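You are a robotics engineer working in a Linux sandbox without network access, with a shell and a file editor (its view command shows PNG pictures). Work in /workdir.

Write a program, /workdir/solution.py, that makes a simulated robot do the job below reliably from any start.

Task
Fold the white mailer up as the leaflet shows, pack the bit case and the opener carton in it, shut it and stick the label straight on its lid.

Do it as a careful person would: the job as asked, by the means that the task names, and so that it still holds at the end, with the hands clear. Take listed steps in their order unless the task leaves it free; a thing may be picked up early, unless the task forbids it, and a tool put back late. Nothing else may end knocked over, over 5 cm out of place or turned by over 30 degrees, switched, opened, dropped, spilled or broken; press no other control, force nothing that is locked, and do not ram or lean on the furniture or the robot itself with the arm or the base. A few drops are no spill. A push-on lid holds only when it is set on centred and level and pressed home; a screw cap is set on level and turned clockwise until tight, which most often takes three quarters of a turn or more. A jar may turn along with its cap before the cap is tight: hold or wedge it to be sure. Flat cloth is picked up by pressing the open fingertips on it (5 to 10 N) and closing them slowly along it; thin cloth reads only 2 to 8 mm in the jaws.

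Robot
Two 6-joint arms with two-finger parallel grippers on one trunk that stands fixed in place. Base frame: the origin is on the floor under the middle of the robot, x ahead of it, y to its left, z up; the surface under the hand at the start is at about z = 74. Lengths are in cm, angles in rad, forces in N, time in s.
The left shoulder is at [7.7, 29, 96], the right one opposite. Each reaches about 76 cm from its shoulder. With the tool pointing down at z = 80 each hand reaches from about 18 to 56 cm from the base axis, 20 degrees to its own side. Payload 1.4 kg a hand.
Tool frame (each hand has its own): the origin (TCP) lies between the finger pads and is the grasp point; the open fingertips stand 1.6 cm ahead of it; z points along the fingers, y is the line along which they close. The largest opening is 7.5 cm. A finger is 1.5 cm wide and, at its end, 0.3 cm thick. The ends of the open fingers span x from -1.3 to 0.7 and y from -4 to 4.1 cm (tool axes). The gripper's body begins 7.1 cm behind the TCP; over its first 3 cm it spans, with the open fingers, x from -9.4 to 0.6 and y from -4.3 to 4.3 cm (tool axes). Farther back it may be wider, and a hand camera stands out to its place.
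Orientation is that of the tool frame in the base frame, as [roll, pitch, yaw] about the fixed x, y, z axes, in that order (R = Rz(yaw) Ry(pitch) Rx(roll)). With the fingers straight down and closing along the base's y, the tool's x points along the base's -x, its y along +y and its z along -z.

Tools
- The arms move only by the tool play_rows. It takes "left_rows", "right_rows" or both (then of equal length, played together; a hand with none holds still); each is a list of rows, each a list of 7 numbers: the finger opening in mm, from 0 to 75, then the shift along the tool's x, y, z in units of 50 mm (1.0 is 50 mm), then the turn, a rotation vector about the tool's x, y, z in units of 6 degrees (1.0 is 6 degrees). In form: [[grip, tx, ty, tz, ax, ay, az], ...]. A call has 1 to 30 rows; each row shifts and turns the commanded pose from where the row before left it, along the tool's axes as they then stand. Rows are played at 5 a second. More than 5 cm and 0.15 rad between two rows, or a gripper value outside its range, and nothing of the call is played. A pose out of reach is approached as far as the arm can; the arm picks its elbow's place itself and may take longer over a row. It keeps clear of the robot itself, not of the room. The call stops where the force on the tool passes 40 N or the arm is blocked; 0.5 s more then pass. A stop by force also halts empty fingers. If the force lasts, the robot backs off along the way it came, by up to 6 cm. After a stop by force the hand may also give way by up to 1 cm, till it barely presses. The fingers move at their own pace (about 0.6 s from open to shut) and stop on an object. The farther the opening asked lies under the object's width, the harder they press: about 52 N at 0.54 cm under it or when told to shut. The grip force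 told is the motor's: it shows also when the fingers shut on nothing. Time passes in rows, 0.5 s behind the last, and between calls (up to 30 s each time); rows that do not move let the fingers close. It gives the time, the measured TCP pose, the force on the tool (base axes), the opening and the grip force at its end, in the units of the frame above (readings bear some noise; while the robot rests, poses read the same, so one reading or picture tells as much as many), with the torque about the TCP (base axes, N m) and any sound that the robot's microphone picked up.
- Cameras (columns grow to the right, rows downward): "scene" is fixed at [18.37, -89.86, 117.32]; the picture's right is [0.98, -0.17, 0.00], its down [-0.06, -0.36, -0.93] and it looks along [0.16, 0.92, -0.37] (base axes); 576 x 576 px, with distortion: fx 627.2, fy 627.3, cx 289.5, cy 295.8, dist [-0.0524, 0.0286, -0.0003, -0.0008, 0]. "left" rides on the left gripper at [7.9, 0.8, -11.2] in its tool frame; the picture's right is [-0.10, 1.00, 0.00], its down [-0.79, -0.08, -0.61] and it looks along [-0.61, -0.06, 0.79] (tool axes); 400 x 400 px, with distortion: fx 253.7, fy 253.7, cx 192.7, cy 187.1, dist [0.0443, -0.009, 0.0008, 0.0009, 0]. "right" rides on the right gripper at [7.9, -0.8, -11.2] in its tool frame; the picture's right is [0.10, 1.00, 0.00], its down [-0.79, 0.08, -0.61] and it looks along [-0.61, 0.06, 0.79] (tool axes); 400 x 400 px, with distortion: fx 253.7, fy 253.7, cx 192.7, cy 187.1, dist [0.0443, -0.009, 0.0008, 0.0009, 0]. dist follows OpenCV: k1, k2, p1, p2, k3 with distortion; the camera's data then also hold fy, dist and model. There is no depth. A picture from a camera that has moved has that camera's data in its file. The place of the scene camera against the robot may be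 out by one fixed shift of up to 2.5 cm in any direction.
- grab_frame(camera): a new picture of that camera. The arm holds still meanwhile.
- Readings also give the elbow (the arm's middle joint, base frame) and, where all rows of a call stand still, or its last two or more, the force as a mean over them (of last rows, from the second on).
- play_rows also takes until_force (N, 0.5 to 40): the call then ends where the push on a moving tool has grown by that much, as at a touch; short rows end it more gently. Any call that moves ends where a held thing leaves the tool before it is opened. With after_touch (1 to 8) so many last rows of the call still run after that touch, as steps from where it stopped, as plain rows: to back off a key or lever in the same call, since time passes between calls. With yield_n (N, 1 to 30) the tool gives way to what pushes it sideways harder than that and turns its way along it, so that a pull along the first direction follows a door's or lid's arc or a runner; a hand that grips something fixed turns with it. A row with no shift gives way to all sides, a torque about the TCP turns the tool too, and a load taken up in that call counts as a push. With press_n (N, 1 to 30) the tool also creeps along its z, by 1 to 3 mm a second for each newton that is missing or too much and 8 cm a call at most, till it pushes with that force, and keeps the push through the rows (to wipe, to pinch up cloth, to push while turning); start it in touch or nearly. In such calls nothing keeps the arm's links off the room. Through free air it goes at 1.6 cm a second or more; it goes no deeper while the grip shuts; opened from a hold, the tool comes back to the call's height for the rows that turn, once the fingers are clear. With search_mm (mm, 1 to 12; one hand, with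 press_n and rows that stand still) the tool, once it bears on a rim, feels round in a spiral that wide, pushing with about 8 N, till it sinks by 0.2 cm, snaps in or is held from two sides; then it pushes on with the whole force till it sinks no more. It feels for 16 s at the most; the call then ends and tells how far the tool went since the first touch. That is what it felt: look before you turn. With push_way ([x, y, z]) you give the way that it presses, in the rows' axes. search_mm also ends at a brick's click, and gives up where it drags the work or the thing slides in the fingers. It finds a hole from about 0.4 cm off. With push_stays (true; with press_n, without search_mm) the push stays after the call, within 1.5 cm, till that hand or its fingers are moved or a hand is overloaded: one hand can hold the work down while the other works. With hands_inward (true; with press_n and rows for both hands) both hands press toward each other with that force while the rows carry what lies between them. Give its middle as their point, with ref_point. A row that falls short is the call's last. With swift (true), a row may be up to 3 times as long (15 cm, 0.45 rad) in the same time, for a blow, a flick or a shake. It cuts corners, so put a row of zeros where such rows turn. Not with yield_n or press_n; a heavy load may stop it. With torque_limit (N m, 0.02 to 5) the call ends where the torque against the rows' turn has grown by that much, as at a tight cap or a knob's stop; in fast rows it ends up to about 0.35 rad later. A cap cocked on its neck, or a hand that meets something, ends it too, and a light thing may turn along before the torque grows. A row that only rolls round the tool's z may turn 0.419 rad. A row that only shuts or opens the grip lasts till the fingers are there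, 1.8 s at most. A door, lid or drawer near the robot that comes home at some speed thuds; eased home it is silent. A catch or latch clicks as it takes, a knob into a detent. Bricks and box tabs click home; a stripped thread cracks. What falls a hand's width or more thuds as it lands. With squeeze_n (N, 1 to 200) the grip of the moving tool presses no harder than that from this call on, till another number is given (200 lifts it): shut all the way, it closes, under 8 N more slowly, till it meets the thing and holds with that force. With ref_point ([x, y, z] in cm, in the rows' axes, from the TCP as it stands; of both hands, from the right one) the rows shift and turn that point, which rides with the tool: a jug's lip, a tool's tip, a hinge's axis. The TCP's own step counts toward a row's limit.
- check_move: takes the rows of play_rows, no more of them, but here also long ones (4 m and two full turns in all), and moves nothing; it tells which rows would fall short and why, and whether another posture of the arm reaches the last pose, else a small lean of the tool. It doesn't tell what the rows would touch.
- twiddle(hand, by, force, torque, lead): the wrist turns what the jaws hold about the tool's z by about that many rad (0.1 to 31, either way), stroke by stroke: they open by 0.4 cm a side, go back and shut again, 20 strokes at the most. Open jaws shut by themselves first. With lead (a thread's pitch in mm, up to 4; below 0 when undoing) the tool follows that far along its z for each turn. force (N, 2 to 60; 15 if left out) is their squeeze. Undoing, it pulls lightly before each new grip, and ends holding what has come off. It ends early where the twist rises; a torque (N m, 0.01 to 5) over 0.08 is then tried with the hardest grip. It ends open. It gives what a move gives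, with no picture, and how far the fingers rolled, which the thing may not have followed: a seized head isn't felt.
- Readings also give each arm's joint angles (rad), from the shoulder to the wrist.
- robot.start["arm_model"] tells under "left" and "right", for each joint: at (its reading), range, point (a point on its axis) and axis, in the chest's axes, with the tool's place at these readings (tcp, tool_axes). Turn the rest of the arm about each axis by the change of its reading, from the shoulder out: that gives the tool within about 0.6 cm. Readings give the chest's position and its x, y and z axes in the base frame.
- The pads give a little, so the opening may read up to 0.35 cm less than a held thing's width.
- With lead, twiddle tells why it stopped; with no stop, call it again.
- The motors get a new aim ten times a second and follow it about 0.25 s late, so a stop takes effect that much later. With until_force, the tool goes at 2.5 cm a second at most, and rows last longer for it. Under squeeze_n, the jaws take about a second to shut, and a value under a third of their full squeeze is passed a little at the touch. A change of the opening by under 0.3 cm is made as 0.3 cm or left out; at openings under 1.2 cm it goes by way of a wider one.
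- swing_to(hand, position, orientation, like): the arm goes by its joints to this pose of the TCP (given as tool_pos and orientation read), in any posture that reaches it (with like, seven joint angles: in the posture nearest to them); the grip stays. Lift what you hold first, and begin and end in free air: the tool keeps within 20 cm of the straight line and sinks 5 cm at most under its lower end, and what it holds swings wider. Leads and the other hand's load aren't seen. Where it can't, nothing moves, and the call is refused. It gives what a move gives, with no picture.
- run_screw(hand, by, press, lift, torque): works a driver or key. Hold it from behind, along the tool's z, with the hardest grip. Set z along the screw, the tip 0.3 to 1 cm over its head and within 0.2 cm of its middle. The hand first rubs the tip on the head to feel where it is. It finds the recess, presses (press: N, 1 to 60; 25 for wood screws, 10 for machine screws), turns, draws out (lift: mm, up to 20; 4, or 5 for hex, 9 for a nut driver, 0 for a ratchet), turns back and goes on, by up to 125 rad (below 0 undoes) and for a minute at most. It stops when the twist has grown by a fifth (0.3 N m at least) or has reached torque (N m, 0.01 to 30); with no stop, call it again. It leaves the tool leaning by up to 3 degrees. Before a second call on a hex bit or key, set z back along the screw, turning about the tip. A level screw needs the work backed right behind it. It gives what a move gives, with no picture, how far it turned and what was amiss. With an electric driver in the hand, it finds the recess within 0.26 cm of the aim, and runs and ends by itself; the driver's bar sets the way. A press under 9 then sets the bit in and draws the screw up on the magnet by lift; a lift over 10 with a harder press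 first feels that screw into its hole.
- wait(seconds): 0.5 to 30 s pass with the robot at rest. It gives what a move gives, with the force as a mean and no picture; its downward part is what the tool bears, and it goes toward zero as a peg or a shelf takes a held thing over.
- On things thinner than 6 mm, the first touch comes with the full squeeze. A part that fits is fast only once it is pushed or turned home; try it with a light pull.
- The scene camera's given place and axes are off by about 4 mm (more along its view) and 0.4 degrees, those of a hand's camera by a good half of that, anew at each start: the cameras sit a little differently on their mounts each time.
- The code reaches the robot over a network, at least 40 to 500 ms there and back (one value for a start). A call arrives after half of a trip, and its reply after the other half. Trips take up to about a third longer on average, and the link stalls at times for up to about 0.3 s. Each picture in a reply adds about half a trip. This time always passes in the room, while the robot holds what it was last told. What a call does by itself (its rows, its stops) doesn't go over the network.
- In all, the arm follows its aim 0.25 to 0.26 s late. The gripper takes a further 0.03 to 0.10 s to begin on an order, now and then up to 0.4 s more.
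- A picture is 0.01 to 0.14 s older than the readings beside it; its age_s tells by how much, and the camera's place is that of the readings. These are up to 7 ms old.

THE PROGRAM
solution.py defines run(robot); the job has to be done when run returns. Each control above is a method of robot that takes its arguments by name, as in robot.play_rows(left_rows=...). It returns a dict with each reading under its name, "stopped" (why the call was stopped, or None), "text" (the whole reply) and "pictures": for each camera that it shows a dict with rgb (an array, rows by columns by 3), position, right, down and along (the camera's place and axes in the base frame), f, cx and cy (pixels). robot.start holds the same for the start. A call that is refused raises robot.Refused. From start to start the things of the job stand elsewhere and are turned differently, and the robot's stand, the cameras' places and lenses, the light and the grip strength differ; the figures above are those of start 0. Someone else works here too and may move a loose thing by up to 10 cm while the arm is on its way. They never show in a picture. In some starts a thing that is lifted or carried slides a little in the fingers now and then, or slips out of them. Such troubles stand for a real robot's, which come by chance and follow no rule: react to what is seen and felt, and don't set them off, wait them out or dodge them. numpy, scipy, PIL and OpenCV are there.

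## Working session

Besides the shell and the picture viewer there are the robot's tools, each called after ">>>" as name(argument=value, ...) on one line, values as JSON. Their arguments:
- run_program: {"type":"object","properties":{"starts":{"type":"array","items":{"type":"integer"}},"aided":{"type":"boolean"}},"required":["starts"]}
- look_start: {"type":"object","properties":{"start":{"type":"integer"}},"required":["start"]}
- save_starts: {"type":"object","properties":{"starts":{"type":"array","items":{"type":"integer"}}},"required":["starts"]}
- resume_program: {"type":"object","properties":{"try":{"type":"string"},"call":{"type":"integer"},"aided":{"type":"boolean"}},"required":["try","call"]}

Start 0 reads:
clock: 0.0
left_tool_pos: [30.44, 13.63, 95.71]
left_orientation: [-3.134, 0.0, 3.136]
left_contact_force: [-0.1, 0.2, -0.7]
left_torque: [0.01, 0.01, -0.01]
left_opening: 7.5
left_finger_force: 0.2
left_joint angles: [0.513, 0.229, 0.0, 1.662, 1.248, 1.564, 0.508]
left_elbow: [12.91, 26.1, 121.7]
right_tool_pos: [32.03, -9.57, 95.69]
right_orientation: [3.131, 0.004, -3.138]
right_contact_force: [-0.8, 0.0, -0.1]
right_torque: [0.04, 0.01, -0.01]
right_opening: 7.5
right_finger_force: 0.1
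right_joint angles: [0.588, 0.358, 0.0, 1.492, 1.283, 1.564, 0.585]
right_elbow: [15.42, -23.71, 120.7]
chest position: [-0.01, 0.0, 96.0]
chest axes: [[1.0, 0.0, 0.0], [0.0, 1.0, 0.0], [0.0, 0.0, 1.0]]
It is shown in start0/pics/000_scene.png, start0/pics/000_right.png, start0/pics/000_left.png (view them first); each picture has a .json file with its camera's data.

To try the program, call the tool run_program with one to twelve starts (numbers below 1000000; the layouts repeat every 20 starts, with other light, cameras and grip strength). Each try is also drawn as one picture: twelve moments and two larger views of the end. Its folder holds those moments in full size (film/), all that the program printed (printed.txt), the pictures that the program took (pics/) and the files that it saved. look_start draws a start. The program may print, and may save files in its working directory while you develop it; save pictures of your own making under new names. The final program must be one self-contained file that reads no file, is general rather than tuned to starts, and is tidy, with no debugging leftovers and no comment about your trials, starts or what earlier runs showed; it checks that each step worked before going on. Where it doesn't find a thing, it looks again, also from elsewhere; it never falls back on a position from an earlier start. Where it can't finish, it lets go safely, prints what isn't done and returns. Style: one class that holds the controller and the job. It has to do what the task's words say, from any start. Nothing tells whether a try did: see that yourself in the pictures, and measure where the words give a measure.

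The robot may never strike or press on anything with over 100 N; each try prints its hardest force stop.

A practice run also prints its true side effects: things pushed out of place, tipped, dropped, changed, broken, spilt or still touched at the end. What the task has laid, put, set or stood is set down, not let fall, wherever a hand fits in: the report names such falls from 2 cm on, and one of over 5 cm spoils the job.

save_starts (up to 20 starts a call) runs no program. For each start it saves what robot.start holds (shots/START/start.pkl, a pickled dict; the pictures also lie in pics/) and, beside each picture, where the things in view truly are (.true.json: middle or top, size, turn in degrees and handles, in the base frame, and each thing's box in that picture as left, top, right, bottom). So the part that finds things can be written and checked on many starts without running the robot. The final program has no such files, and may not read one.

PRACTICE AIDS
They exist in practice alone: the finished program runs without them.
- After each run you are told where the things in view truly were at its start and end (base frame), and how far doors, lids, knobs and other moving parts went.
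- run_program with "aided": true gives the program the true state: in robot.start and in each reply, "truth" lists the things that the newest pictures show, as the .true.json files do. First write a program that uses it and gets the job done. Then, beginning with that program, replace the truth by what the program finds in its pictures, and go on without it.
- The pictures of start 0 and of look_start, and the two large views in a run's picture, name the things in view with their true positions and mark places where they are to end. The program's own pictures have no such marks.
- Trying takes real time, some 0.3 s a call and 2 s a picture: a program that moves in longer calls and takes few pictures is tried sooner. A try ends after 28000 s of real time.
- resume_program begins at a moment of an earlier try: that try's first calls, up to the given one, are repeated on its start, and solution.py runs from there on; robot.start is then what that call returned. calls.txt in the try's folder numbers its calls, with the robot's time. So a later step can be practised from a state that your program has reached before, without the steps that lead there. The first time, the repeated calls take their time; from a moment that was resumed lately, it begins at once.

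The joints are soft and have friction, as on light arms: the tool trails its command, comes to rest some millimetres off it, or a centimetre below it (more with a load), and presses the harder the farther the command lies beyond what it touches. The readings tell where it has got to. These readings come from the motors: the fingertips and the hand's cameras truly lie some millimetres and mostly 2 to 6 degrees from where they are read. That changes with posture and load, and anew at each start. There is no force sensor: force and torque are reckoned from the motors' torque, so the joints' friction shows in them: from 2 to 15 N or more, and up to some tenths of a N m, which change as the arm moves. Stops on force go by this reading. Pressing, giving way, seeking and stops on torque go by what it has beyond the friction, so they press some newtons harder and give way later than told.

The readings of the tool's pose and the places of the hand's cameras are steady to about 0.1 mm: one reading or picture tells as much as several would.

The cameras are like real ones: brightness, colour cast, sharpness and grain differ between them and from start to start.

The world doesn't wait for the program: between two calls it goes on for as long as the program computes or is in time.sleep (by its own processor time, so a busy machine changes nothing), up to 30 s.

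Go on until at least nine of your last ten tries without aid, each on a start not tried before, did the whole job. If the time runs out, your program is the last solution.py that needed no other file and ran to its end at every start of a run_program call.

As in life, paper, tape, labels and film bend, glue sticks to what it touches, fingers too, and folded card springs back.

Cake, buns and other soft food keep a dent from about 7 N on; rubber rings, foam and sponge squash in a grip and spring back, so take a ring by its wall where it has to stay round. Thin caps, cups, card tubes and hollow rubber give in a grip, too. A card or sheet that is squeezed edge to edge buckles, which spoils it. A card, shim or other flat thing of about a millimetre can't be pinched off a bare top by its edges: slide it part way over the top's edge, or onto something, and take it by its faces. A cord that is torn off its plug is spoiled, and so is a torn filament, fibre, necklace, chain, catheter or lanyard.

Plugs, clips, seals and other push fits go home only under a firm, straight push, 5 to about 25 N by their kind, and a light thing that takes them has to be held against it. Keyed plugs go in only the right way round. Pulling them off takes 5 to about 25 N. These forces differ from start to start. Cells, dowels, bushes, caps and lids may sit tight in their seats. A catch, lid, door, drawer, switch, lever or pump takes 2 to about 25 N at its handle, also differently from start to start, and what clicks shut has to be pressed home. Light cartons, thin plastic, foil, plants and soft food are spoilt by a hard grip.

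```bash
cd /workdir; ls -laR . | head -50; cat start0/pics/*.json; nproc; free -g; python3 -c "import cv2, scipy, numpy; print(cv2.__version__, scipy.__version__, numpy.__version__)"; pip list 2>/dev/null
```

```text
.:
total 16
drwxr-xr-x  4 agent agent 4096 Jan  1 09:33 .
drwxr-xr-x 22 root  root  4096 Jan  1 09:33 ..
drwxr-xr-x  2 agent agent 4096 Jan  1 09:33 pics
drwxr-xr-x  3 agent agent 4096 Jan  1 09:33 start0

./pics:
total 8
drwxr-xr-x 2 agent agent 4096 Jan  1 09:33 .
drwxr-xr-x 4 agent agent 4096 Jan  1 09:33 ..

./start0:
total 12
drwxr-xr-x 3 agent agent 4096 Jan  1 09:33 .
drwxr-xr-x 4 agent agent 4096 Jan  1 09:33 ..
drwxr-xr-x 2 agent agent 4096 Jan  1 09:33 pics

./start0/pics:
total 972
drwxr-xr-x 2 agent agent   4096 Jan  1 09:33 .
drwxr-xr-x 3 agent agent   4096 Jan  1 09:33 ..
-rw-r--r-- 1 agent agent    275 Jan  1  1970 000_left.json
-rw-r--r-- 1 agent agent 253108 Jan  1  1970 000_left.png
-rw-r--r-- 1 agent agent    273 Jan  1  1970 000_right.json
-rw-r--r-- 1 agent agent 225668 Jan  1  1970 000_right.png
-rw-r--r-- 1 agent agent    276 Jan  1  1970 000_scene.json
-rw-r--r-- 1 agent agent 487782 Jan  1  1970 000_scene.png
{"position": [22.59, 14.54, 106.88], "right": [0.1027, 0.9947, -0.0088], "down": [0.7862, -0.0758, 0.6132], "along": [0.6093, -0.0699, -0.7899], "f": 253.7, "cx": 192.7, "cy": 187.1, "fy": 253.7, "dist": [0.0443, -0.009, 0.0008, 0.0009, 0], "model": "radial", "age_s": 0.118}{"position": [24.14, -10.52, 106.89], "right": [-0.1019, 0.9948, 0.0096], "down": [0.7842, 0.0743, 0.616], "along": [0.6121, 0.0702, -0.7877], "f": 253.7, "cx": 192.7, "cy": 187.1, "fy": 253.7, "dist": [0.0443, -0.009, 0.0008, 0.0009, 0], "model": "radial", "age_s": 0.104}{"position": [18.37, -89.86, 117.32], "right": [0.985, -0.1725, 0.0], "down": [-0.0635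, -0.3627, -0.9297], "along": [0.1603, 0.9158, -0.3683], "f": 627.2, "cx": 289.5, "cy": 295.8, "fy": 627.3, "dist": [-0.0524, 0.0286, -0.0003, -0.0008, 0], "model": "radial", "age_s": 0.113}2
               total        used        free      shared  buff/cache   available
Mem:               3           0           3           0           0           3
Swap:              0           0           0
4.12.0 1.16.1 2.3.5
```

View /workdir/start0/pics/000_scene.png

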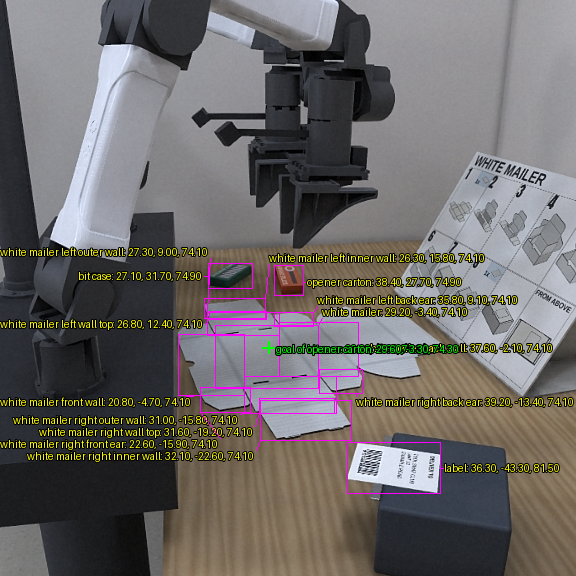

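View /workdir/start0/pics/000_right.png

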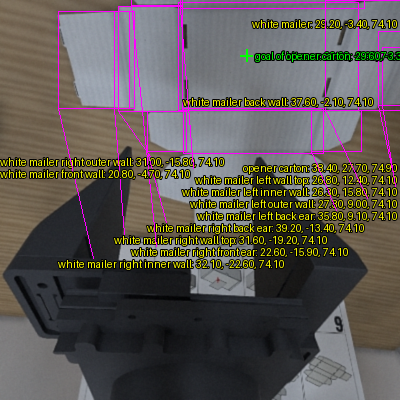

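View /workdir/start0/pics/000_left.png

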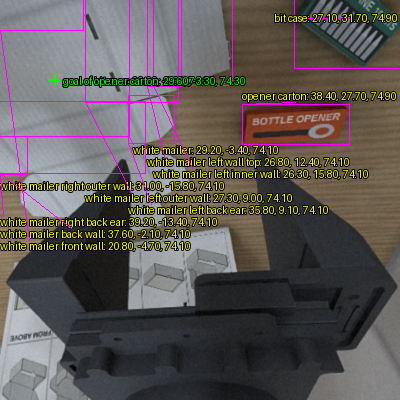

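>>> save_starts(starts=[0,1,2,3,4,5,6,7,8,9,10,11,12,13,14,15,16,17,18,19])

```text
shots/0: start.pkl, pics/000_scene.true.json, pics/000_right.true.json, pics/000_left.true.json
shots/1: start.pkl, pics/000_scene.true.json, pics/000_right.true.json, pics/000_left.true.json
shots/2: start.pkl, pics/000_scene.true.json, pics/000_right.true.json, pics/000_left.true.json
shots/3: start.pkl, pics/000_scene.true.json, pics/000_right.true.json, pics/000_left.true.json
shots/4: start.pkl, pics/000_scene.true.json, pics/000_right.true.json, pics/000_left.true.json
shots/5: start.pkl, pics/000_scene.true.json, pics/000_right.true.json, pics/000_left.true.json
shots/6: start.pkl, pics/000_scene.true.json, pics/000_right.true.json, pics/000_left.true.json
shots/7: start.pkl, pics/000_scene.true.json, pics/000_right.true.json, pics/000_left.true.json
shots/8: start.pkl, pics/000_scene.true.json, pics/000_right.true.json, pics/000_left.true.json
shots/9: start.pkl, pics/000_scene.true.json, pics/000_right.true.json, pics/000_left.true.json
shots/10: start.pkl, pics/000_scene.true.json, pics/000_right.true.json, pics/000_left.true.json
shots/11: start.pkl, pics/000_scene.true.json, pics/000_right.true.json, pics/000_left.true.json
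shots/12: start.pkl, pics/000_scene.true.json, pics/000_right.true.json, pics/000_left.true.json
shots/13: start.pkl, pics/000_scene.true.json, pics/000_right.true.json, pics/000_left.true.json
shots/14: start.pkl, pics/000_scene.true.json, pics/000_right.true.json, pics/000_left.true.json
shots/15: start.pkl, pics/000_scene.true.json, pics/000_right.true.json, pics/000_left.true.json
shots/16: start.pkl, pics/000_scene.true.json, pics/000_right.true.json, pics/000_left.true.json
shots/17: start.pkl, pics/000_scene.true.json, pics/000_right.true.json, pics/000_left.true.json
shots/18: start.pkl, pics/000_scene.true.json, pics/000_right.true.json, pics/000_left.true.json
shots/19: start.pkl, pics/000_scene.true.json, pics/000_right.true.json, pics/000_left.true.json
```

```bash
cd /workdir; ls -R shots/0; cat shots/0/pics/000_scene.true.json; echo; python3 -c "
import pickle
d=pickle.load(open('shots/0/start.pkl','rb'))
for k,v in d.items():
    if k=='pictures':
        for c,p in v.items(): print(c,{a:(b if a!='rgb' else b.shape) for a,b in p.items()})
    else: print(k,':',v)
"
```

```text
shots/0:
pics
start.pkl

shots/0/pics:
000_left.json
000_left.png
000_left.true.json
000_right.json
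000_right.png
000_right.true.json
000_scene.json
000_scene.png
000_scene.true.json
{"time_s": 0.0, "things": [{"name": "white mailer", "centre": [29.2, -3.4, 74.1], "size": [18.6, 10.8, 0.3], "yaw": -81.0, "tilt": 0, "foot_top_z": [74.0, 74.3], "box": [215, 325, 318, 388]}, {"name": "bit case", "centre": [27.1, 31.7, 74.9], "size": [10.0, 4.8, 1.9], "yaw": 56.0, "tilt": 0, "foot_top_z": [74.0, 75.9], "box": [208, 263, 252, 288]}, {"name": "white mailer inside", "top": [29.6, -3.3, 74.3], "size": [14.2, 8.1], "yaw": -81.0}, {"name": "opener carton", "centre": [38.4, 27.7, 74.9], "size": [12.8, 4.2, 1.8], "yaw": 87.0, "tilt": 0, "foot_top_z": [74.0, 75.8], "box": [274, 265, 303, 295]}, {"name": "label", "centre": [36.3, -43.3, 81.5], "size": [5.8, 8.0, 0.0], "yaw": -115.0, "tilt": 0, "foot_top_z": [81.4, 81.6], "box": [347, 442, 440, 493]}, {"name": "white mailer left wall top", "centre": [26.8, 12.4, 74.1], "moves": "turns", "axis": [0.99, 0.15, 0.0], "pivot": [26.8, 12.1, 74.1], "now": 0.0, "shut_open": [90.0, 0.0], "box": [209, 311, 266, 319]}, {"name": "white mailer left inner wall", "centre": [26.3, 15.8, 74.1], "handles": [[25.9, 18.1, 74.1]], "moves": "turns", "axis": [0.99, 0.15, 0.0], "pivot": [26.7, 12.7, 74.1], "now": 0.0, "shut_open": [90.0, 0.0], "box": [204, 298, 265, 318]}, {"name": "white mailer right outer wall", "centre": [31.0, -15.8, 74.1], "moves": "turns", "axis": [-0.99, -0.15, 0.0], "pivot": [30.6, -12.6, 74.1], "now": -0.0, "shut_open": [90.0, 0.0], "box": [244, 376, 336, 413]}, {"name": "white mailer left outer wall", "centre": [27.3, 9.0, 74.1], "moves": "turns", "axis": [0.99, 0.15, 0.0], "pivot": [27.8, 5.8, 74.1], "now": -0.0, "shut_open": [90.0, 0.0], "box": [207, 312, 279, 335]}, {"name": "white mailer left back ear", "centre": [35.8, 9.1, 74.1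], "handles": [[35.1, 10.8, 74.1]], "moves": "turns", "axis": [0.99, 0.15, 0.0], "pivot": [36.4, 6.8, 74.1], "now": 0.0, "shut_open": [90.0, 0.0], "box": [274, 312, 313, 326]}, {"name": "white mailer right back ear", "centre": [39.2, -13.4, 74.1], "handles": [[39.1, -15.2, 74.1]], "moves": "turns", "axis": [-0.99, -0.15, 0.0], "pivot": [39.0, -11.0, 74.1], "now": 0.0, "shut_open": [90.0, 0.0], "box": [319, 369, 362, 393]}, {"name": "white mailer right wall top", "centre": [31.6, -19.2, 74.1], "moves": "turns", "axis": [-0.99, -0.15, 0.0], "pivot": [31.5, -18.9, 74.1], "now": 0.0, "shut_open": [90.0, 0.0], "box": [259, 398, 334, 413]}, {"name": "white mailer back wall", "centre": [37.6, -2.1, 74.1], "moves": "turns", "axis": [0.15, -0.99, 0.0], "pivot": [34.5, -2.6, 74.1], "now": -0.0, "shut_open": [90.0, 0.0], "box": [279, 322, 358, 376]}, {"name": "white mailer right front ear", "centre": [22.6, -15.9, 74.1], "handles": [[23.2, -17.6, 74.1]], "moves": "turns", "axis": [-0.99, -0.15, 0.0], "pivot": [22.0, -13.6, 74.1], "now": -0.0, "shut_open": [90.0, 0.0], "box": [200, 387, 250, 412]}, {"name": "white mailer right inner wall", "centre": [32.1, -22.6, 74.1], "handles": [[32.4, -24.9, 74.1]], "moves": "turns", "axis": [-0.99, -0.15, 0.0], "pivot": [31.6, -19.5, 74.1], "now": 0.0, "shut_open": [90.0, 0.0], "box": [260, 400, 351, 440]}, {"name": "white mailer front wall", "centre": [20.8, -4.7, 74.1], "moves": "turns", "axis": [-0.15, 0.99, 0.0], "pivot": [23.8, -4.2, 74.1], "now": 0.0, "shut_open": [90.0, 0.0], "box": [178, 334, 244, 395]}]}
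stopped : None
text : clock: 0.0
left_tool_pos: [30.44, 13.63, 95.71]
left_orientation: [-3.134, 0.0, 3.136]
left_contact_force: [-0.1, 0.2, -0.7]
left_torque: [0.01, 0.01, -0.01]
left_opening: 7.5
left_finger_force: 0.2
left_joint angles: [0.513, 0.229, 0.0, 1.662, 1.248, 1.564, 0.508]
left_elbow: [12.91, 26.1, 121.7]
right_tool_pos: [32.03, -9.57, 95.69]
right_orientation: [3.131, 0.004, -3.138]
right_contact_force: [-0.8, 0.0, -0.1]
right_torque: [0.04, 0.01, -0.01]
right_opening: 7.5
right_finger_force: 0.1
right_joint angles: [0.588, 0.358, 0.0, 1.492, 1.283, 1.564, 0.585]
right_elbow: [15.42, -23.71, 120.7]
chest position: [-0.01, 0.0, 96.0]
chest axes: [[1.0, 0.0, 0.0], [0.0, 1.0, 0.0], [0.0, 0.0, 1.0]]
clock : 0.0
left_tool_pos : [30.44, 13.63, 95.71]
left_orientation : [-3.134, 0.0, 3.136]
left_contact_force : [-0.1, 0.2, -0.7]
left_torque : [0.01, 0.01, -0.01]
left_opening : 7.5
left_finger_force : 0.2
left_joint angles : [0.513, 0.229, 0.0, 1.662, 1.248, 1.564, 0.508]
left_elbow : [12.91, 26.1, 121.7]
right_tool_pos : [32.03, -9.57, 95.69]
right_orientation : [3.131, 0.004, -3.138]
right_contact_force : [-0.8, 0.0, -0.1]
right_torque : [0.04, 0.01, -0.01]
right_opening : 7.5
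right_finger_force : 0.1
right_joint angles : [0.588, 0.358, 0.0, 1.492, 1.283, 1.564, 0.585]
right_elbow : [15.42, -23.71, 120.7]
chest position : [-0.01, 0.0, 96.0]
chest axes : [[1.0, 0.0, 0.0], [0.0, 1.0, 0.0], [0.0, 0.0, 1.0]]
scene {'position': array([ 18.37, -89.86, 117.32]), 'right': array([ 0.985 , -0.1725,  0.    ]), 'down': array([-0.0635, -0.3627, -0.9297]), 'along': array([ 0.1603,  0.9158, -0.3683]), 'f': 627.2, 'cx': 289.5, 'cy': 295.8, 'fy': 627.3, 'dist': array([-0.0524,  0.0286, -0.0003, -0.0008,  0.    ]), 'model': 'radial', 'age_s': 0.113, 'rgb': (576, 576, 3)}
right {'position': array([ 24.14, -10.52, 106.89]), 'right': array([-0.1019,  0.9948,  0.0096]), 'down': array([0.7842, 0.0743, 0.616 ]), 'along': array([ 0.6121,  0.0702, -0.7877]), 'f': 253.7, 'cx': 192.7, 'cy': 187.1, 'fy': 253.7, 'dist': array([ 0.0443, -0.009 ,  0.0008,  0.0009,  0.    ]), 'model': 'radial', 'age_s': 0.104, 'rgb': (400, 400, 3)}
left {'position': array([ 22.59,  14.54, 106.88]), 'right': array([ 0.1027,  0.9947, -0.0088]), 'down': array([ 0.7862, -0.0758,  0.6132]), 'along': array([ 0.6093, -0.0699, -0.7899]), 'f': 253.7, 'cx': 192.7, 'cy': 187.1, 'fy': 253.7, 'dist': array([ 0.0443, -0.009 ,  0.0008,  0.0009,  0.    ]), 'model': 'radial', 'age_s': 0.118, 'rgb': (400, 400, 3)}
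arm_model : {'left': {'at': [0.5133, 0.22811, 0.0, 1.66173, 1.24826, 1.56382, 0.50824], 'range': [[-2.58309, 3.01942], [-1.53589, 2.05949], [0.0, 0.0], [0.03491, 3.05433], [-1.53589, 1.53589], [0.03491, 3.10669], [-2.05949, 2.05949]], 'point': [[6.0, 30.0, -4.09], [7.74, 29.02, 0.0], [7.74, 29.02, 0.0], [12.94, 26.08, 25.72], [34.85, 13.74, 23.73], [38.31, 11.79, 16.34], [34.87, 13.7, 12.8]], 'axis': [[0.0, 0.0, -1.0], [0.491, 0.8711, 0.0], [0.0, 0.0, 0.0], [0.491, 0.8711, 0.0], [0.491, 0.8711, 0.0], [0.8711, -0.491, 0.0035], [0.0004, 0.0077, 1.0]], 'slides': [False, False, False, False, False, False, False], 'tcp': [30.46, 13.62, -0.3], 'tool_axes': [[-1.0, 0.005, 0.0003], [0.005, 1.0, -0.0077], [-0.0004, -0.0077, -1.0]]}, 'right': {'at': [0.5887, 0.35832, 0.0, 1.49191, 1.28247, 1.56347, 0.58451], 'range': [[-2.58309, 3.01942], [-1.53589, 2.05949], [0.0, 0.0], [0.03491, 3.05433], [-1.53589, 1.53589], [0.03491, 3.10669], [-2.05949, 2.05949]], 'point': [[6.0, -30.0, -4.09], [7.66, -28.89, 0.0], [7.66, -28.89, 0.0], [15.36, -23.75, 24.72], [36.32, -9.75, 23.73], [39.66, -7.52, 16.37], [36.39, -9.68, 12.8]], 'axis': [[0.0, 0.0, 1.0], [-0.5553, 0.8317, 0.0], [0.0, 0.0, 0.0], [-0.5553, 0.8317, 0.0], [-0.5553, 0.8317, 0.0], [-0.8316, -0.5552, -0.009], [0.0033, 0.0111, -0.9999]], 'slides': [False, False, False, False, False, False, False], 'tcp': [32.03, -9.55, -0.31], 'tool_axes': [[-1.0, -0.0043, -0.0034], [-0.0043, 0.9999, 0.0111], [0.0033, 0.0111, -0.9999]]}}
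```

```bash
cd /workdir; mkdir -p tmp; python3 -c "
import json,cv2,numpy as np
for s in range(20):
    d=json.load(open(f'shots/{s}/pics/000_scene.true.json'))
    c=json.load(open(f'shots/{s}/pics/000_scene.json'))
    print(s,'cam',c['position'],c['along'],c['f'])
    for t in d['things']:
        if 'size' in t: print('    ',t['name'],t.get('centre',t.get('top')),t['size'],t['yaw'])
ims=[cv2.imread(f'shots/{s}/pics/000_scene.png') for s in range(20)]
for k in range(4):
    g=ims[k*6:k*6+6]
    while len(g)<6: g.append(np.zeros_like(ims[0]))
    cv2.imwrite(f'tmp/sc{k}.png',np.vstack([np.hstack(g[:3]),np.hstack(g[3:])]))
"
```

```text
0 cam [18.37, -89.86, 117.32] [0.1603, 0.9158, -0.3683] 627.2
     white mailer [29.2, -3.4, 74.1] [18.6, 10.8, 0.3] -81.0
     bit case [27.1, 31.7, 74.9] [10.0, 4.8, 1.9] 56.0
     white mailer inside [29.6, -3.3, 74.3] [14.2, 8.1] -81.0
     opener carton [38.4, 27.7, 74.9] [12.8, 4.2, 1.8] 87.0
     label [36.3, -43.3, 81.5] [5.8, 8.0, 0.0] -115.0
1 cam [9.56, -84.16, 117.88] [0.2712, 0.8912, -0.3636] 527.3
     white mailer [26.0, -4.1, 74.1] [18.6, 10.8, 0.3] -115.0
     bit case [33.3, 34.1, 74.9] [10.0, 4.8, 1.9] 139.0
     white mailer inside [26.4, -4.3, 74.3] [14.2, 8.1] -115.0
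     opener carton [43.6, 26.9, 74.9] [12.8, 4.2, 1.8] 86.0
     label [39.2, -40.0, 81.5] [5.8, 8.0, 0.0] -74.0
2 cam [22.57, -2.86, 183.95] [0.095, -0.0199, -0.9953] 491.4
     white mailer [30.3, -7.4, 74.1] [18.6, 10.8, 0.3] -85.0
     bit case [33.4, 30.1, 74.9] [10.0, 4.8, 1.9] -5.0
     white mailer inside [30.7, -7.3, 74.3] [14.2, 8.1] -85.0
     opener carton [50.4, 23.3, 74.9] [12.8, 4.2, 1.8] 141.0
     label [44.4, -43.2, 81.5] [5.8, 8.0, 0.0] -68.0
3 cam [-14.38, -98.59, 128.5] [0.5014, 0.7938, -0.3441] 736.3
     white mailer [36.9, -8.0, 74.1] [18.6, 10.8, 0.3] -98.0
     bit case [37.9, 34.3, 74.9] [10.0, 4.8, 1.9] -5.0
     white mailer inside [37.3, -8.1, 74.3] [14.2, 8.1] -98.0
     opener carton [52.6, 39.3, 74.9] [12.8, 4.2, 1.8] 30.0
     label [49.9, -32.7, 81.5] [5.8, 8.0, 0.0] -69.0
4 cam [1.99, -70.06, 116.62] [0.4542, 0.8196, -0.3492] 544.3
     white mailer [34.7, 0.9, 74.1] [18.6, 10.8, 0.3] -105.0
     bit case [33.6, 46.7, 74.9] [10.0, 4.8, 1.9] 90.0
     white mailer inside [35.1, 0.8, 74.3] [14.2, 8.1] -105.0
     opener carton [45.9, 47.5, 74.9] [12.8, 4.2, 1.8] 102.0
     label [46.3, -30.7, 81.5] [5.8, 8.0, 0.0] -61.0
5 cam [35.51, -83.48, 112.57] [0.0017, 0.9559, -0.2937] 520.4
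     white mailer [28.5, -4.8, 74.1] [18.6, 10.8, 0.3] -89.0
     bit case [30.5, 33.0, 74.9] [10.0, 4.8, 1.9] 9.0
     white mailer inside [28.9, -4.8, 74.3] [14.2, 8.1] -89.0
     opener carton [42.2, 26.2, 74.9] [12.8, 4.2, 1.8] 65.0
     label [39.0, -30.0, 81.5] [5.8, 8.0, 0.0] -103.0
6 cam [47.72, -79.51, 119.99] [0.0151, 0.9245, -0.3809] 529.0
     white mailer [41.3, 2.1, 74.1] [18.6, 10.8, 0.3] -99.0
     bit case [46.6, 39.4, 74.9] [10.0, 4.8, 1.9] 10.0
     white mailer inside [41.7, 2.0, 74.3] [14.2, 8.1] -99.0
     opener carton [61.0, 43.5, 74.9] [12.8, 4.2, 1.8] -23.0
     label [52.9, -28.0, 81.5] [5.8, 8.0, 0.0] -86.0
7 cam [-0.14, -85.8, 108.7] [0.5355, 0.815, -0.2216] 607.7
     white mailer [35.2, -14.4, 74.1] [18.6, 10.8, 0.3] -94.0
     bit case [37.1, 23.4, 74.9] [10.0, 4.8, 1.9] -102.0
     white mailer inside [35.6, -14.4, 74.3] [14.2, 8.1] -94.0
     opener carton [48.1, 13.2, 74.9] [12.8, 4.2, 1.8] 125.0
     label [46.0, -46.6, 81.5] [5.8, 8.0, 0.0] -105.0
8 cam [25.12, -95.2, 109.26] [0.1376, 0.9584, -0.2499] 518.1
     white mailer [32.5, -19.2, 74.1] [18.6, 10.8, 0.3] -97.0
     bit case [27.9, 25.7, 74.9] [10.0, 4.8, 1.9] 101.0
     white mailer inside [32.9, -19.3, 74.3] [14.2, 8.1] -97.0
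     opener carton [44.0, 16.5, 74.9] [12.8, 4.2, 1.8] -174.0
     label [36.6, -44.3, 81.5] [5.8, 8.0, 0.0] -97.0
9 cam [11.47, -88.4, 125.57] [0.3292, 0.8237, -0.4617] 514.1
     white mailer [33.1, -10.9, 74.1] [18.6, 10.8, 0.3] -72.0
     bit case [36.1, 20.3, 74.9] [10.0, 4.8, 1.9] 162.0
     white mailer inside [33.5, -10.7, 74.3] [14.2, 8.1] -72.0
     opener carton [46.6, 31.9, 74.9] [12.8, 4.2, 1.8] 83.0
     label [41.4, -47.6, 81.5] [5.8, 8.0, 0.0] -55.0
10 cam [17.66, -15.3, 180.48] [0.1489, 0.0877, -0.9849] 484.9
     white mailer [27.8, -0.1, 74.1] [18.6, 10.8, 0.3] -93.0
     bit case [35.4, 36.3, 74.9] [10.0, 4.8, 1.9] 27.0
     white mailer inside [28.2, -0.1, 74.3] [14.2, 8.1] -93.0
     opener carton [41.3, 25.1, 74.9] [12.8, 4.2, 1.8] -177.0
     label [36.3, -41.9, 81.5] [5.8, 8.0, 0.0] -75.0
11 cam [-27.55, -148.36, 132.38] [0.4121, 0.8778, -0.2444] 736.3
     white mailer [37.8, 2.7, 74.1] [18.6, 10.8, 0.3] -87.0
     bit case [37.4, 34.9, 74.9] [10.0, 4.8, 1.9] -164.0
     white mailer inside [38.2, 2.7, 74.3] [14.2, 8.1] -87.0
     opener carton [54.1, 35.6, 74.9] [12.8, 4.2, 1.8] -175.0
     label [50.2, -30.5, 81.5] [5.8, 8.0, 0.0] -74.0
     label feeder [54.3, -29.3, 77.7] [12.0, 11.8, 7.5] -74.0
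12 cam [-0.4, -64.52, 104.58] [0.612, 0.7737, -0.1638] 706.8
     white mailer [38.8, 7.4, 74.1] [18.6, 10.8, 0.3] -66.0
     bit case [44.0, 38.2, 74.9] [10.0, 4.8, 1.9] -105.0
     white mailer inside [39.2, 7.6, 74.3] [14.2, 8.1] -66.0
     opener carton [55.4, 41.9, 74.9] [12.8, 4.2, 1.8] 43.0
     label [48.9, -24.9, 81.5] [5.8, 8.0, 0.0] -109.0
13 cam [-21.38, -155.74, 156.38] [0.3153, 0.8487, -0.4245] 736.3
     white mailer [29.1, -16.5, 74.1] [18.6, 10.8, 0.3] -91.0
     bit case [28.8, 18.5, 74.9] [10.0, 4.8, 1.9] -10.0
     white mailer inside [29.5, -16.5, 74.3] [14.2, 8.1] -91.0
     opener carton [45.7, 14.4, 74.9] [12.8, 4.2, 1.8] 13.0
     label [41.2, -51.6, 81.5] [5.8, 8.0, 0.0] -70.0
14 cam [-22.71, -98.81, 132.95] [0.4694, 0.8127, -0.3453] 736.3
     white mailer [27.5, -1.0, 74.1] [18.6, 10.8, 0.3] -116.0
     bit case [28.3, 39.4, 74.9] [10.0, 4.8, 1.9] 137.0
     white mailer inside [27.8, -1.2, 74.3] [14.2, 8.1] -116.0
     opener carton [44.0, 27.6, 74.9] [12.8, 4.2, 1.8] 78.0
     label [41.6, -29.0, 81.5] [5.8, 8.0, 0.0] -100.0
15 cam [21.95, -89.93, 108.16] [0.281, 0.9337, -0.2219] 631.2
     white mailer [42.8, -1.0, 74.1] [18.6, 10.8, 0.3] -81.0
     bit case [43.3, 35.4, 74.9] [10.0, 4.8, 1.9] -88.0
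     white mailer inside [43.2, -0.9, 74.3] [14.2, 8.1] -81.0
     opener carton [55.3, 29.2, 74.9] [12.8, 4.2, 1.8] 121.0
     label [47.6, -40.4, 81.5] [5.8, 8.0, 0.0] -59.0
16 cam [19.13, -87.94, 124.55] [0.1676, 0.8763, -0.4517] 564.3
     white mailer [28.6, -7.8, 74.1] [18.6, 10.8, 0.3] -104.0
     bit case [32.8, 22.7, 74.9] [10.0, 4.8, 1.9] 145.0
     white mailer inside [29.0, -7.8, 74.3] [14.2, 8.1] -104.0
     opener carton [45.7, 32.7, 74.9] [12.8, 4.2, 1.8] 54.0
     label [40.2, -45.8, 81.5] [5.8, 8.0, 0.0] -78.0
17 cam [8.64, -10.28, 180.04] [0.3094, 0.1683, -0.9359] 420.0
     white mailer [31.2, -1.3, 74.1] [18.6, 10.8, 0.3] -100.0
     bit case [27.2, 28.8, 74.9] [10.0, 4.8, 1.9] -17.0
     white mailer inside [31.6, -1.4, 74.3] [14.2, 8.1] -100.0
     opener carton [43.7, 27.7, 74.9] [12.8, 4.2, 1.8] -177.0
     label [44.2, -35.1, 81.5] [5.8, 8.0, 0.0] -123.0
18 cam [5.42, -84.96, 122.72] [0.3239, 0.8507, -0.414] 582.7
     white mailer [32.4, -14.1, 74.1] [18.6, 10.8, 0.3] -94.0
     bit case [30.2, 26.9, 74.9] [10.0, 4.8, 1.9] -120.0
     white mailer inside [32.8, -14.1, 74.3] [14.2, 8.1] -94.0
     opener carton [43.7, 27.2, 74.9] [12.8, 4.2, 1.8] -145.0
     label [37.3, -42.8, 81.5] [5.8, 8.0, 0.0] -74.0
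19 cam [10.19, -1.4, 213.27] [0.2702, -0.0281, -0.9624] 673.3
     white mailer [40.9, -11.5, 74.1] [18.6, 10.8, 0.3] -59.0
     bit case [45.6, 32.1, 74.9] [10.0, 4.8, 1.9] 14.0
     white mailer inside [41.2, -11.3, 74.3] [14.2, 8.1] -59.0
     opener carton [52.5, 23.3, 74.9] [12.8, 4.2, 1.8] -169.0
     label [50.0, -42.5, 81.5] [5.8, 8.0, 0.0] -65.0
```

View /workdir/tmp/sc0.png

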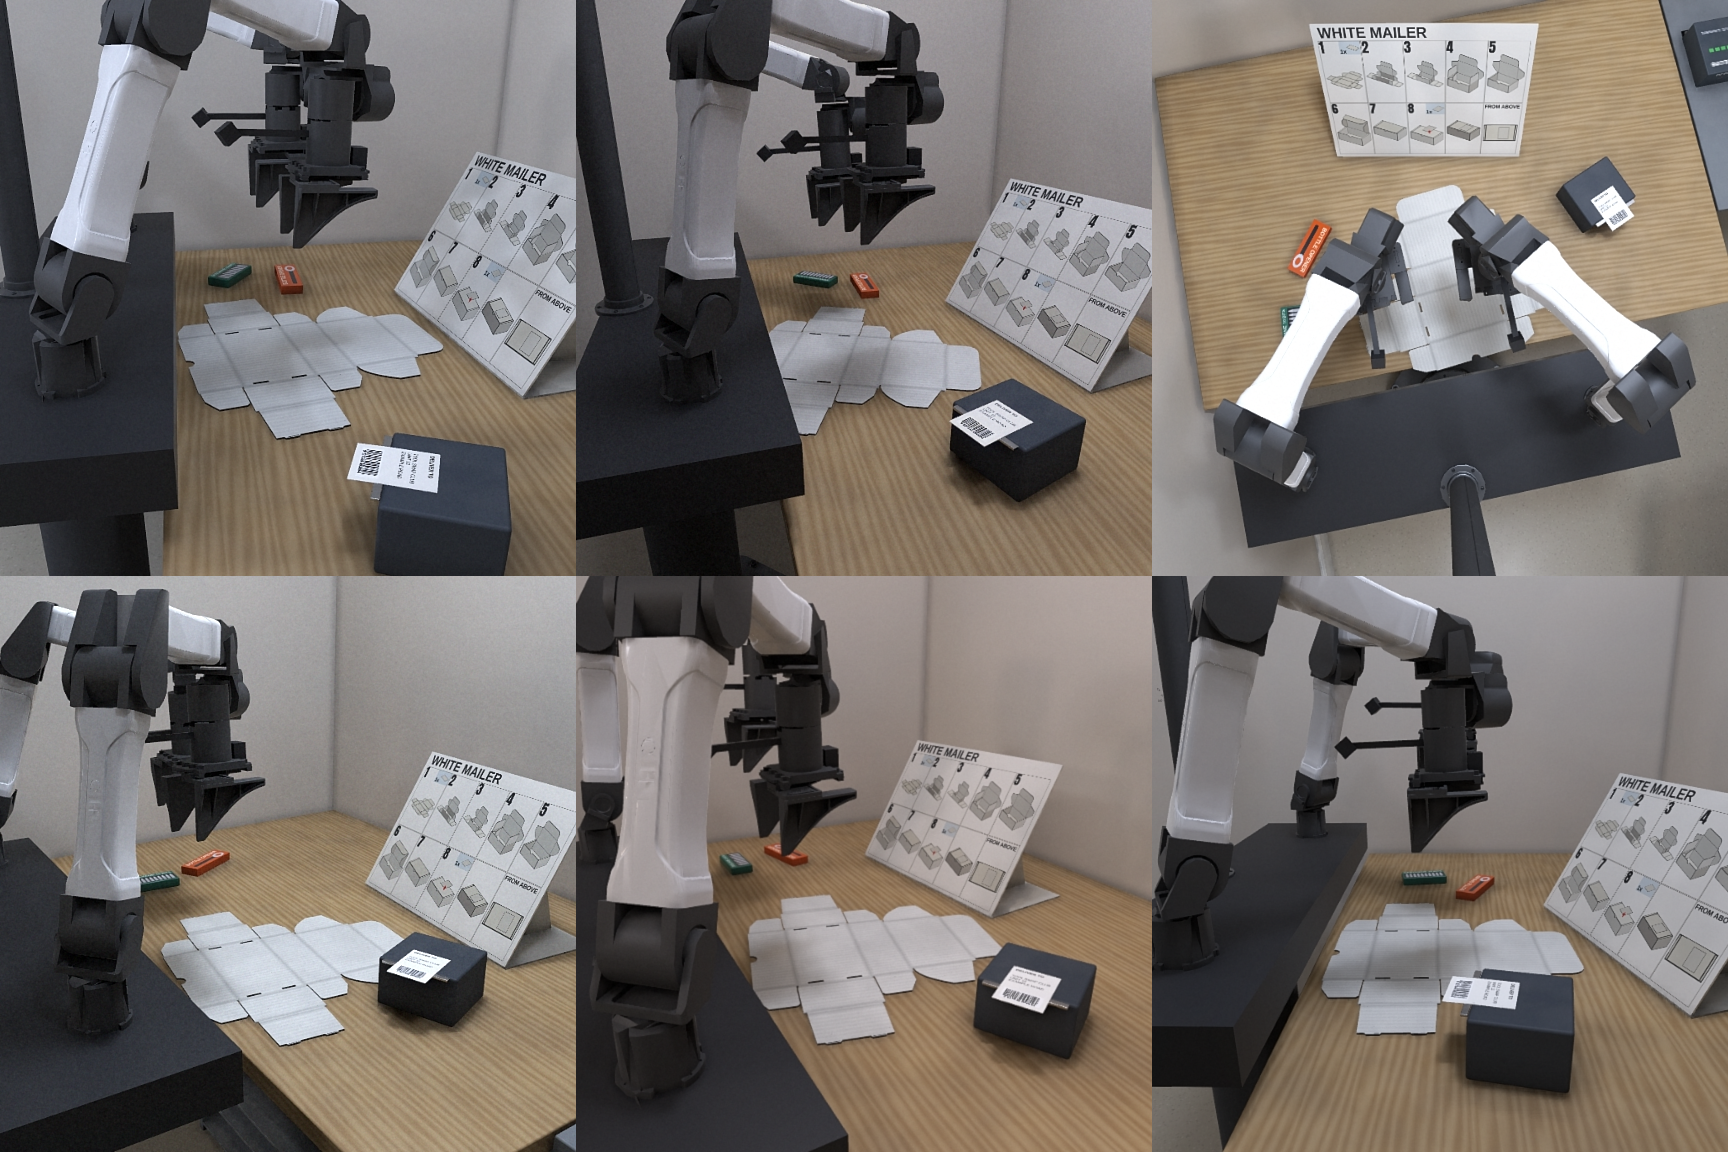

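View /workdir/tmp/sc1.png

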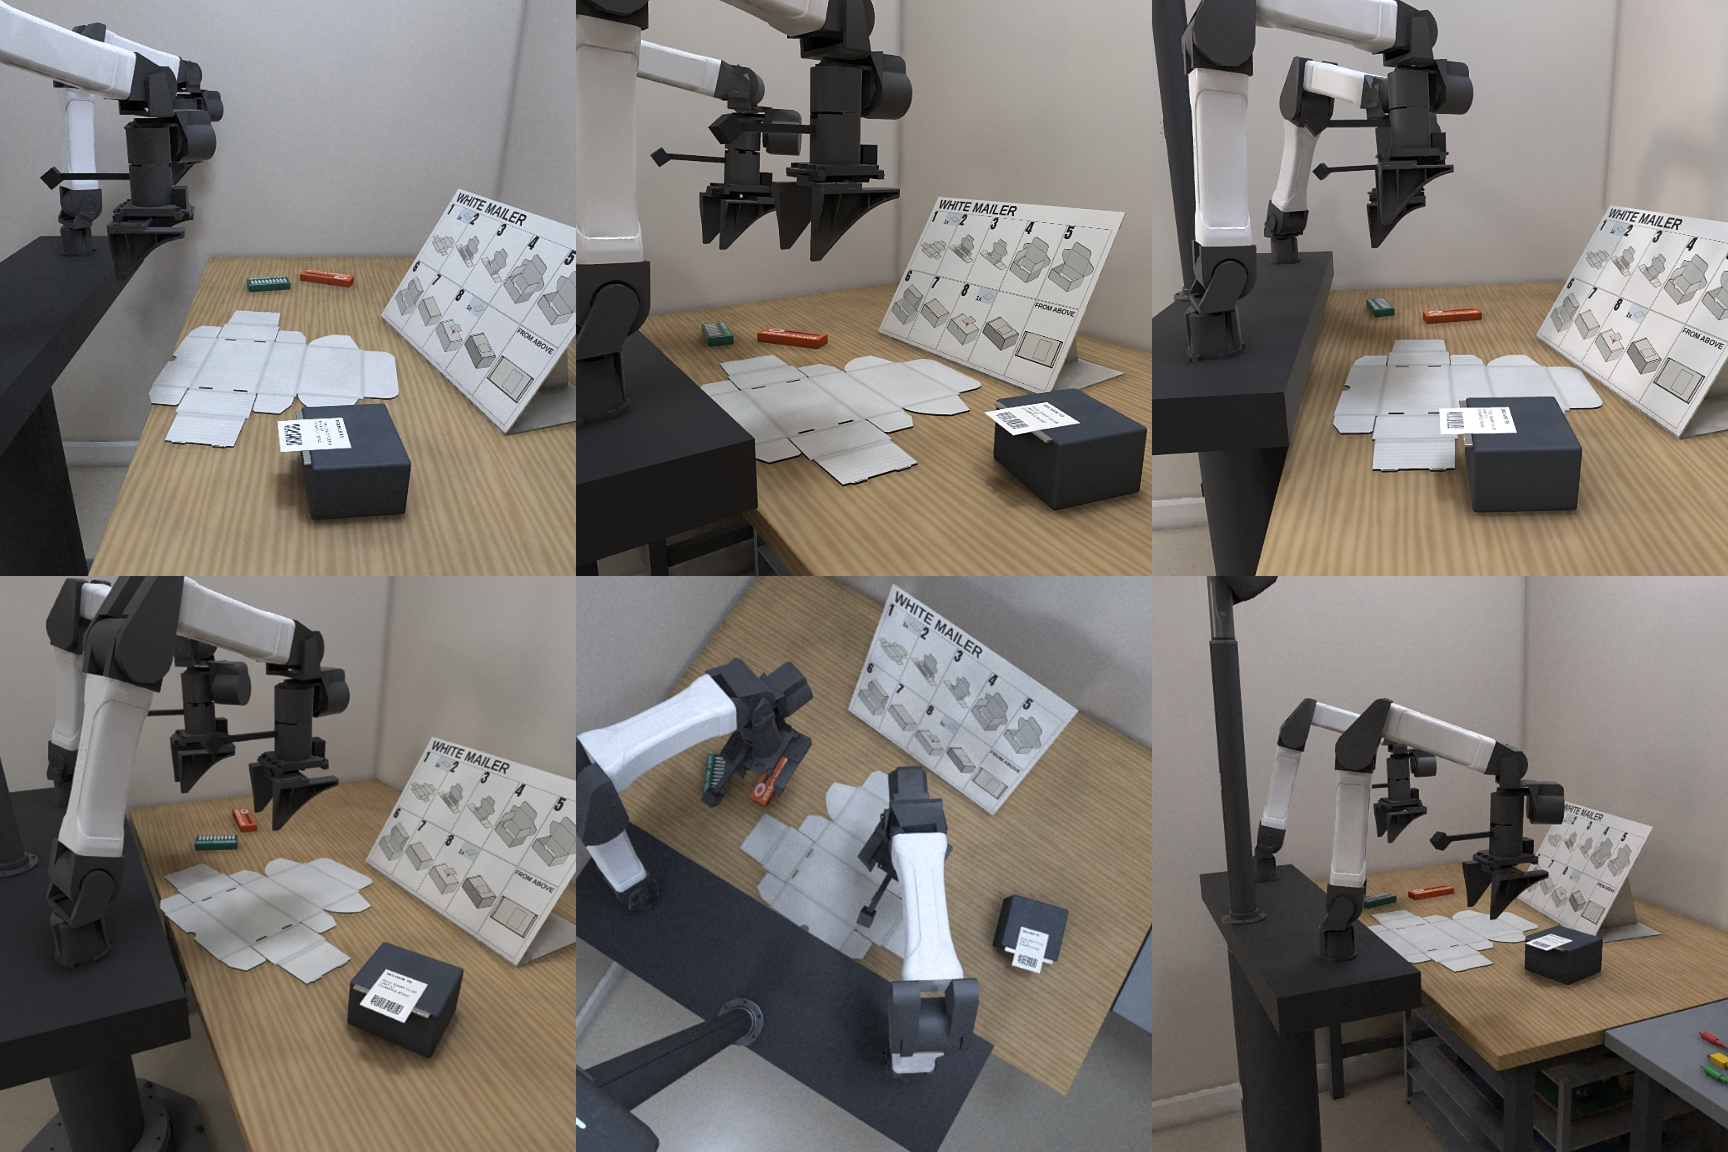

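View /workdir/tmp/sc2.png

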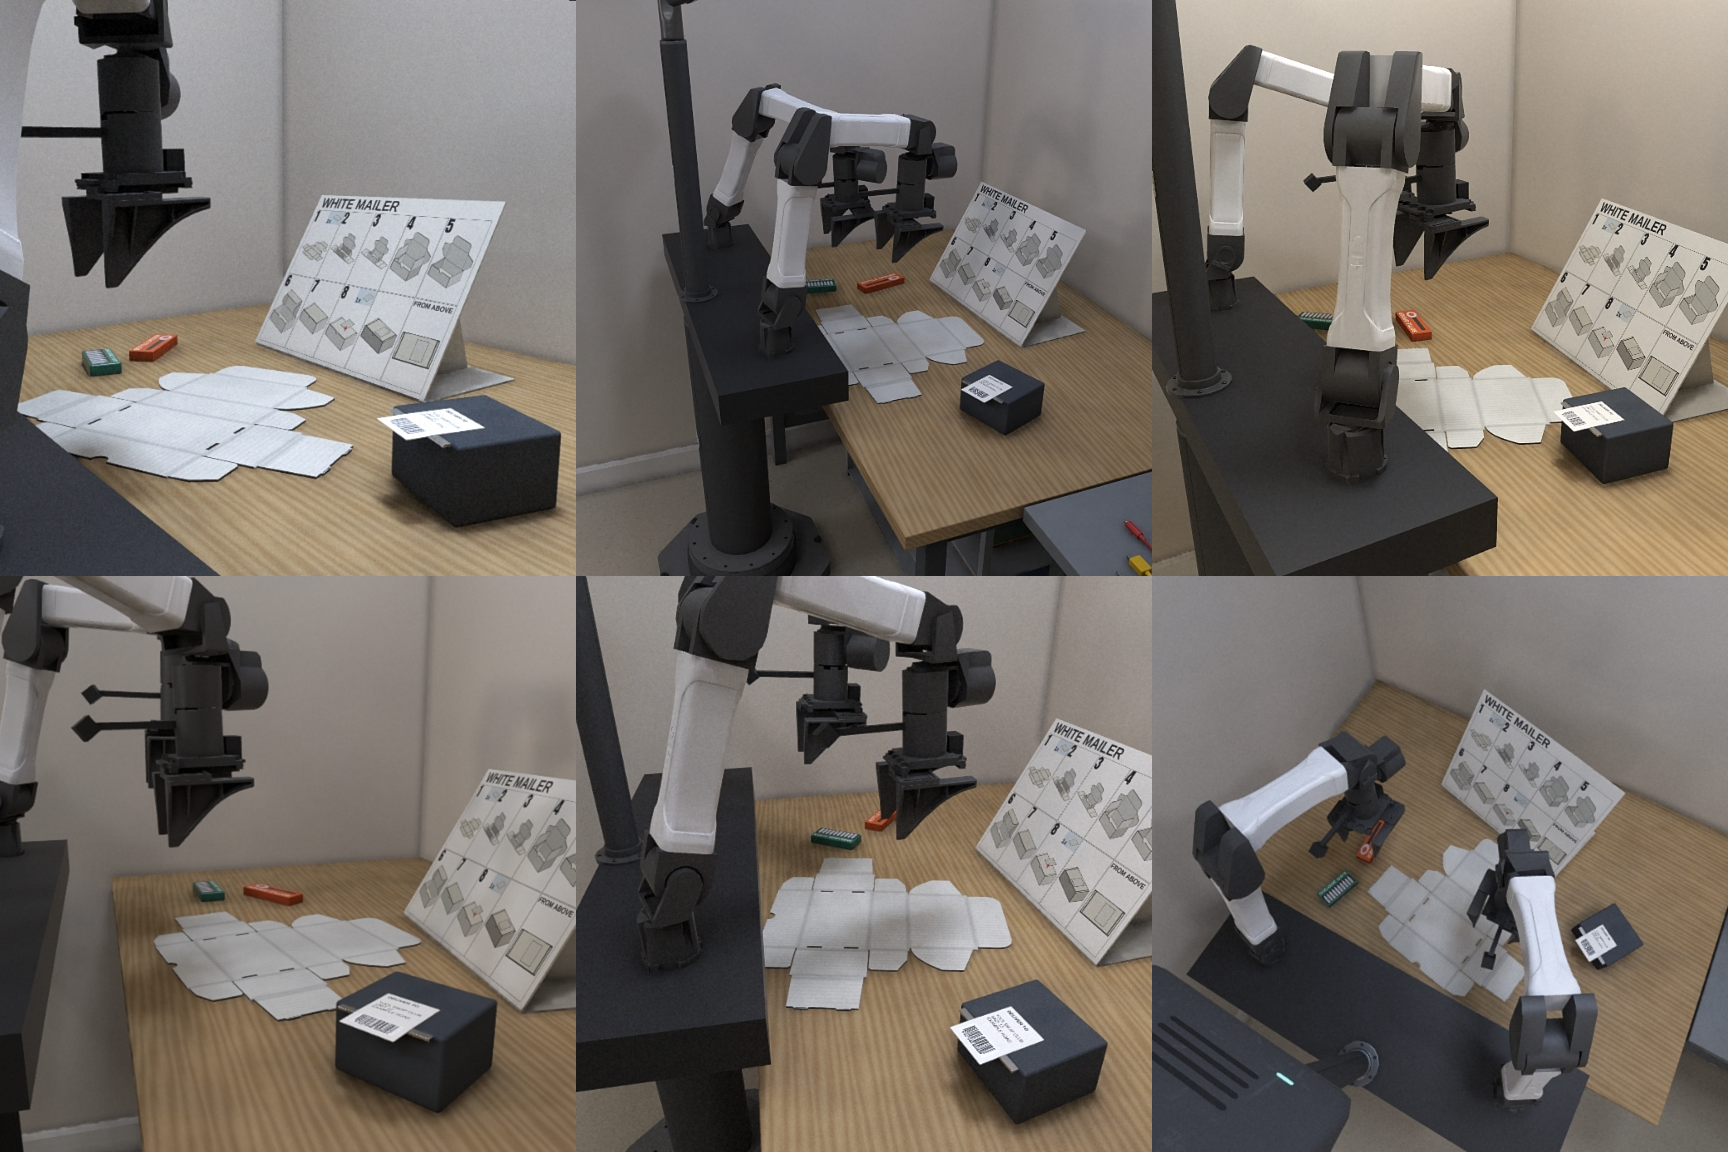

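```bash
cd /workdir; cat > solution.py <<'EOF'
import numpy as np, time, os, json, sys
from scipy.spatial.transform import Rotation as Rot
def pose(r,h):
    return np.array(r[h+'_tool_pos'],float), Rot.from_euler('xyz',r[h+'_orientation']).as_matrix()
def down(yaw=0,pitch=0):
    R=np.diag([-1.,1,-1])
    return Rot.from_euler('z',yaw,degrees=True).as_matrix()@Rot.from_euler('y',-pitch,degrees=True).as_matrix()@R
def rows(p0,R0,p1,R1,g,step=2.5):
    rv=Rot.from_matrix(R0.T@R1).as_rotvec()
    n=int(max(1,np.ceil(np.linalg.norm(p1-p0)/step),np.ceil(np.linalg.norm(rv)/0.12)))
    out=[];R=R0
    for i in range(n):
        d=R.T@(p1-p0)/n
        out.append([g,*(d/5),*(np.degrees(rv/n)/6)])
        R=R@Rot.from_rotvec(rv/n).as_matrix()
    return [[float(x) for x in r] for r in out]
def run(robot):
    print(os.getcwd(), os.listdir('.'), os.path.exists('/workdir/shots'), sys.version)
    print([m for m in dir(robot) if not m.startswith('__')])
    r=robot.start
    print(json.dumps(r.get('truth')))
    cmd={h:pose(r,h) for h in('left','right')}
    def go(h,p,R,g=75):
        nonlocal r
        p=np.array(p,float)
        rs=rows(*cmd[h],p,R,g)
        t=time.time()
        r=robot.play_rows(**{h+'_rows':rs})
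        cmd[h]=(p,R)
        q,Q=pose(r,h)
        print(h,'cmd',p,'got',q,'rot err',np.degrees(Rot.from_matrix(Q@R.T).as_rotvec()).round(1),r['clock'],r['stopped'],list(r['pictures']),time.time()-t)
    go('left',[28,35,105],down(0))
    print(r['text']); print(r.keys())
    for i in range(3): go('left',[28,35,105],down(0))
    print(robot.check_move(right_rows=rows(*cmd['right'],np.array([50,-2,96.]),down(9,70),75))['text'])
    go('right',[45,-2,110],down(9,0))
    g=robot.grab_frame(camera='right'); print(g['text'],g.keys())
    robot.grab_frame(camera='scene')
    go('right',[34,-3,110],down(9,0))
    robot.grab_frame(camera='right')
    go('right',[52,-2,100],down(9,60))
    robot.grab_frame(camera='right')
    robot.grab_frame(camera='scene')
    go('right',[58,8,103],down(9,60))
    robot.grab_frame(camera='right')
    go('right',[58,-8,103],down(9,60))
    g=robot.grab_frame(camera='right')
    print(json.dumps(g.get('truth')))
EOF
```

```text
(no output)
```

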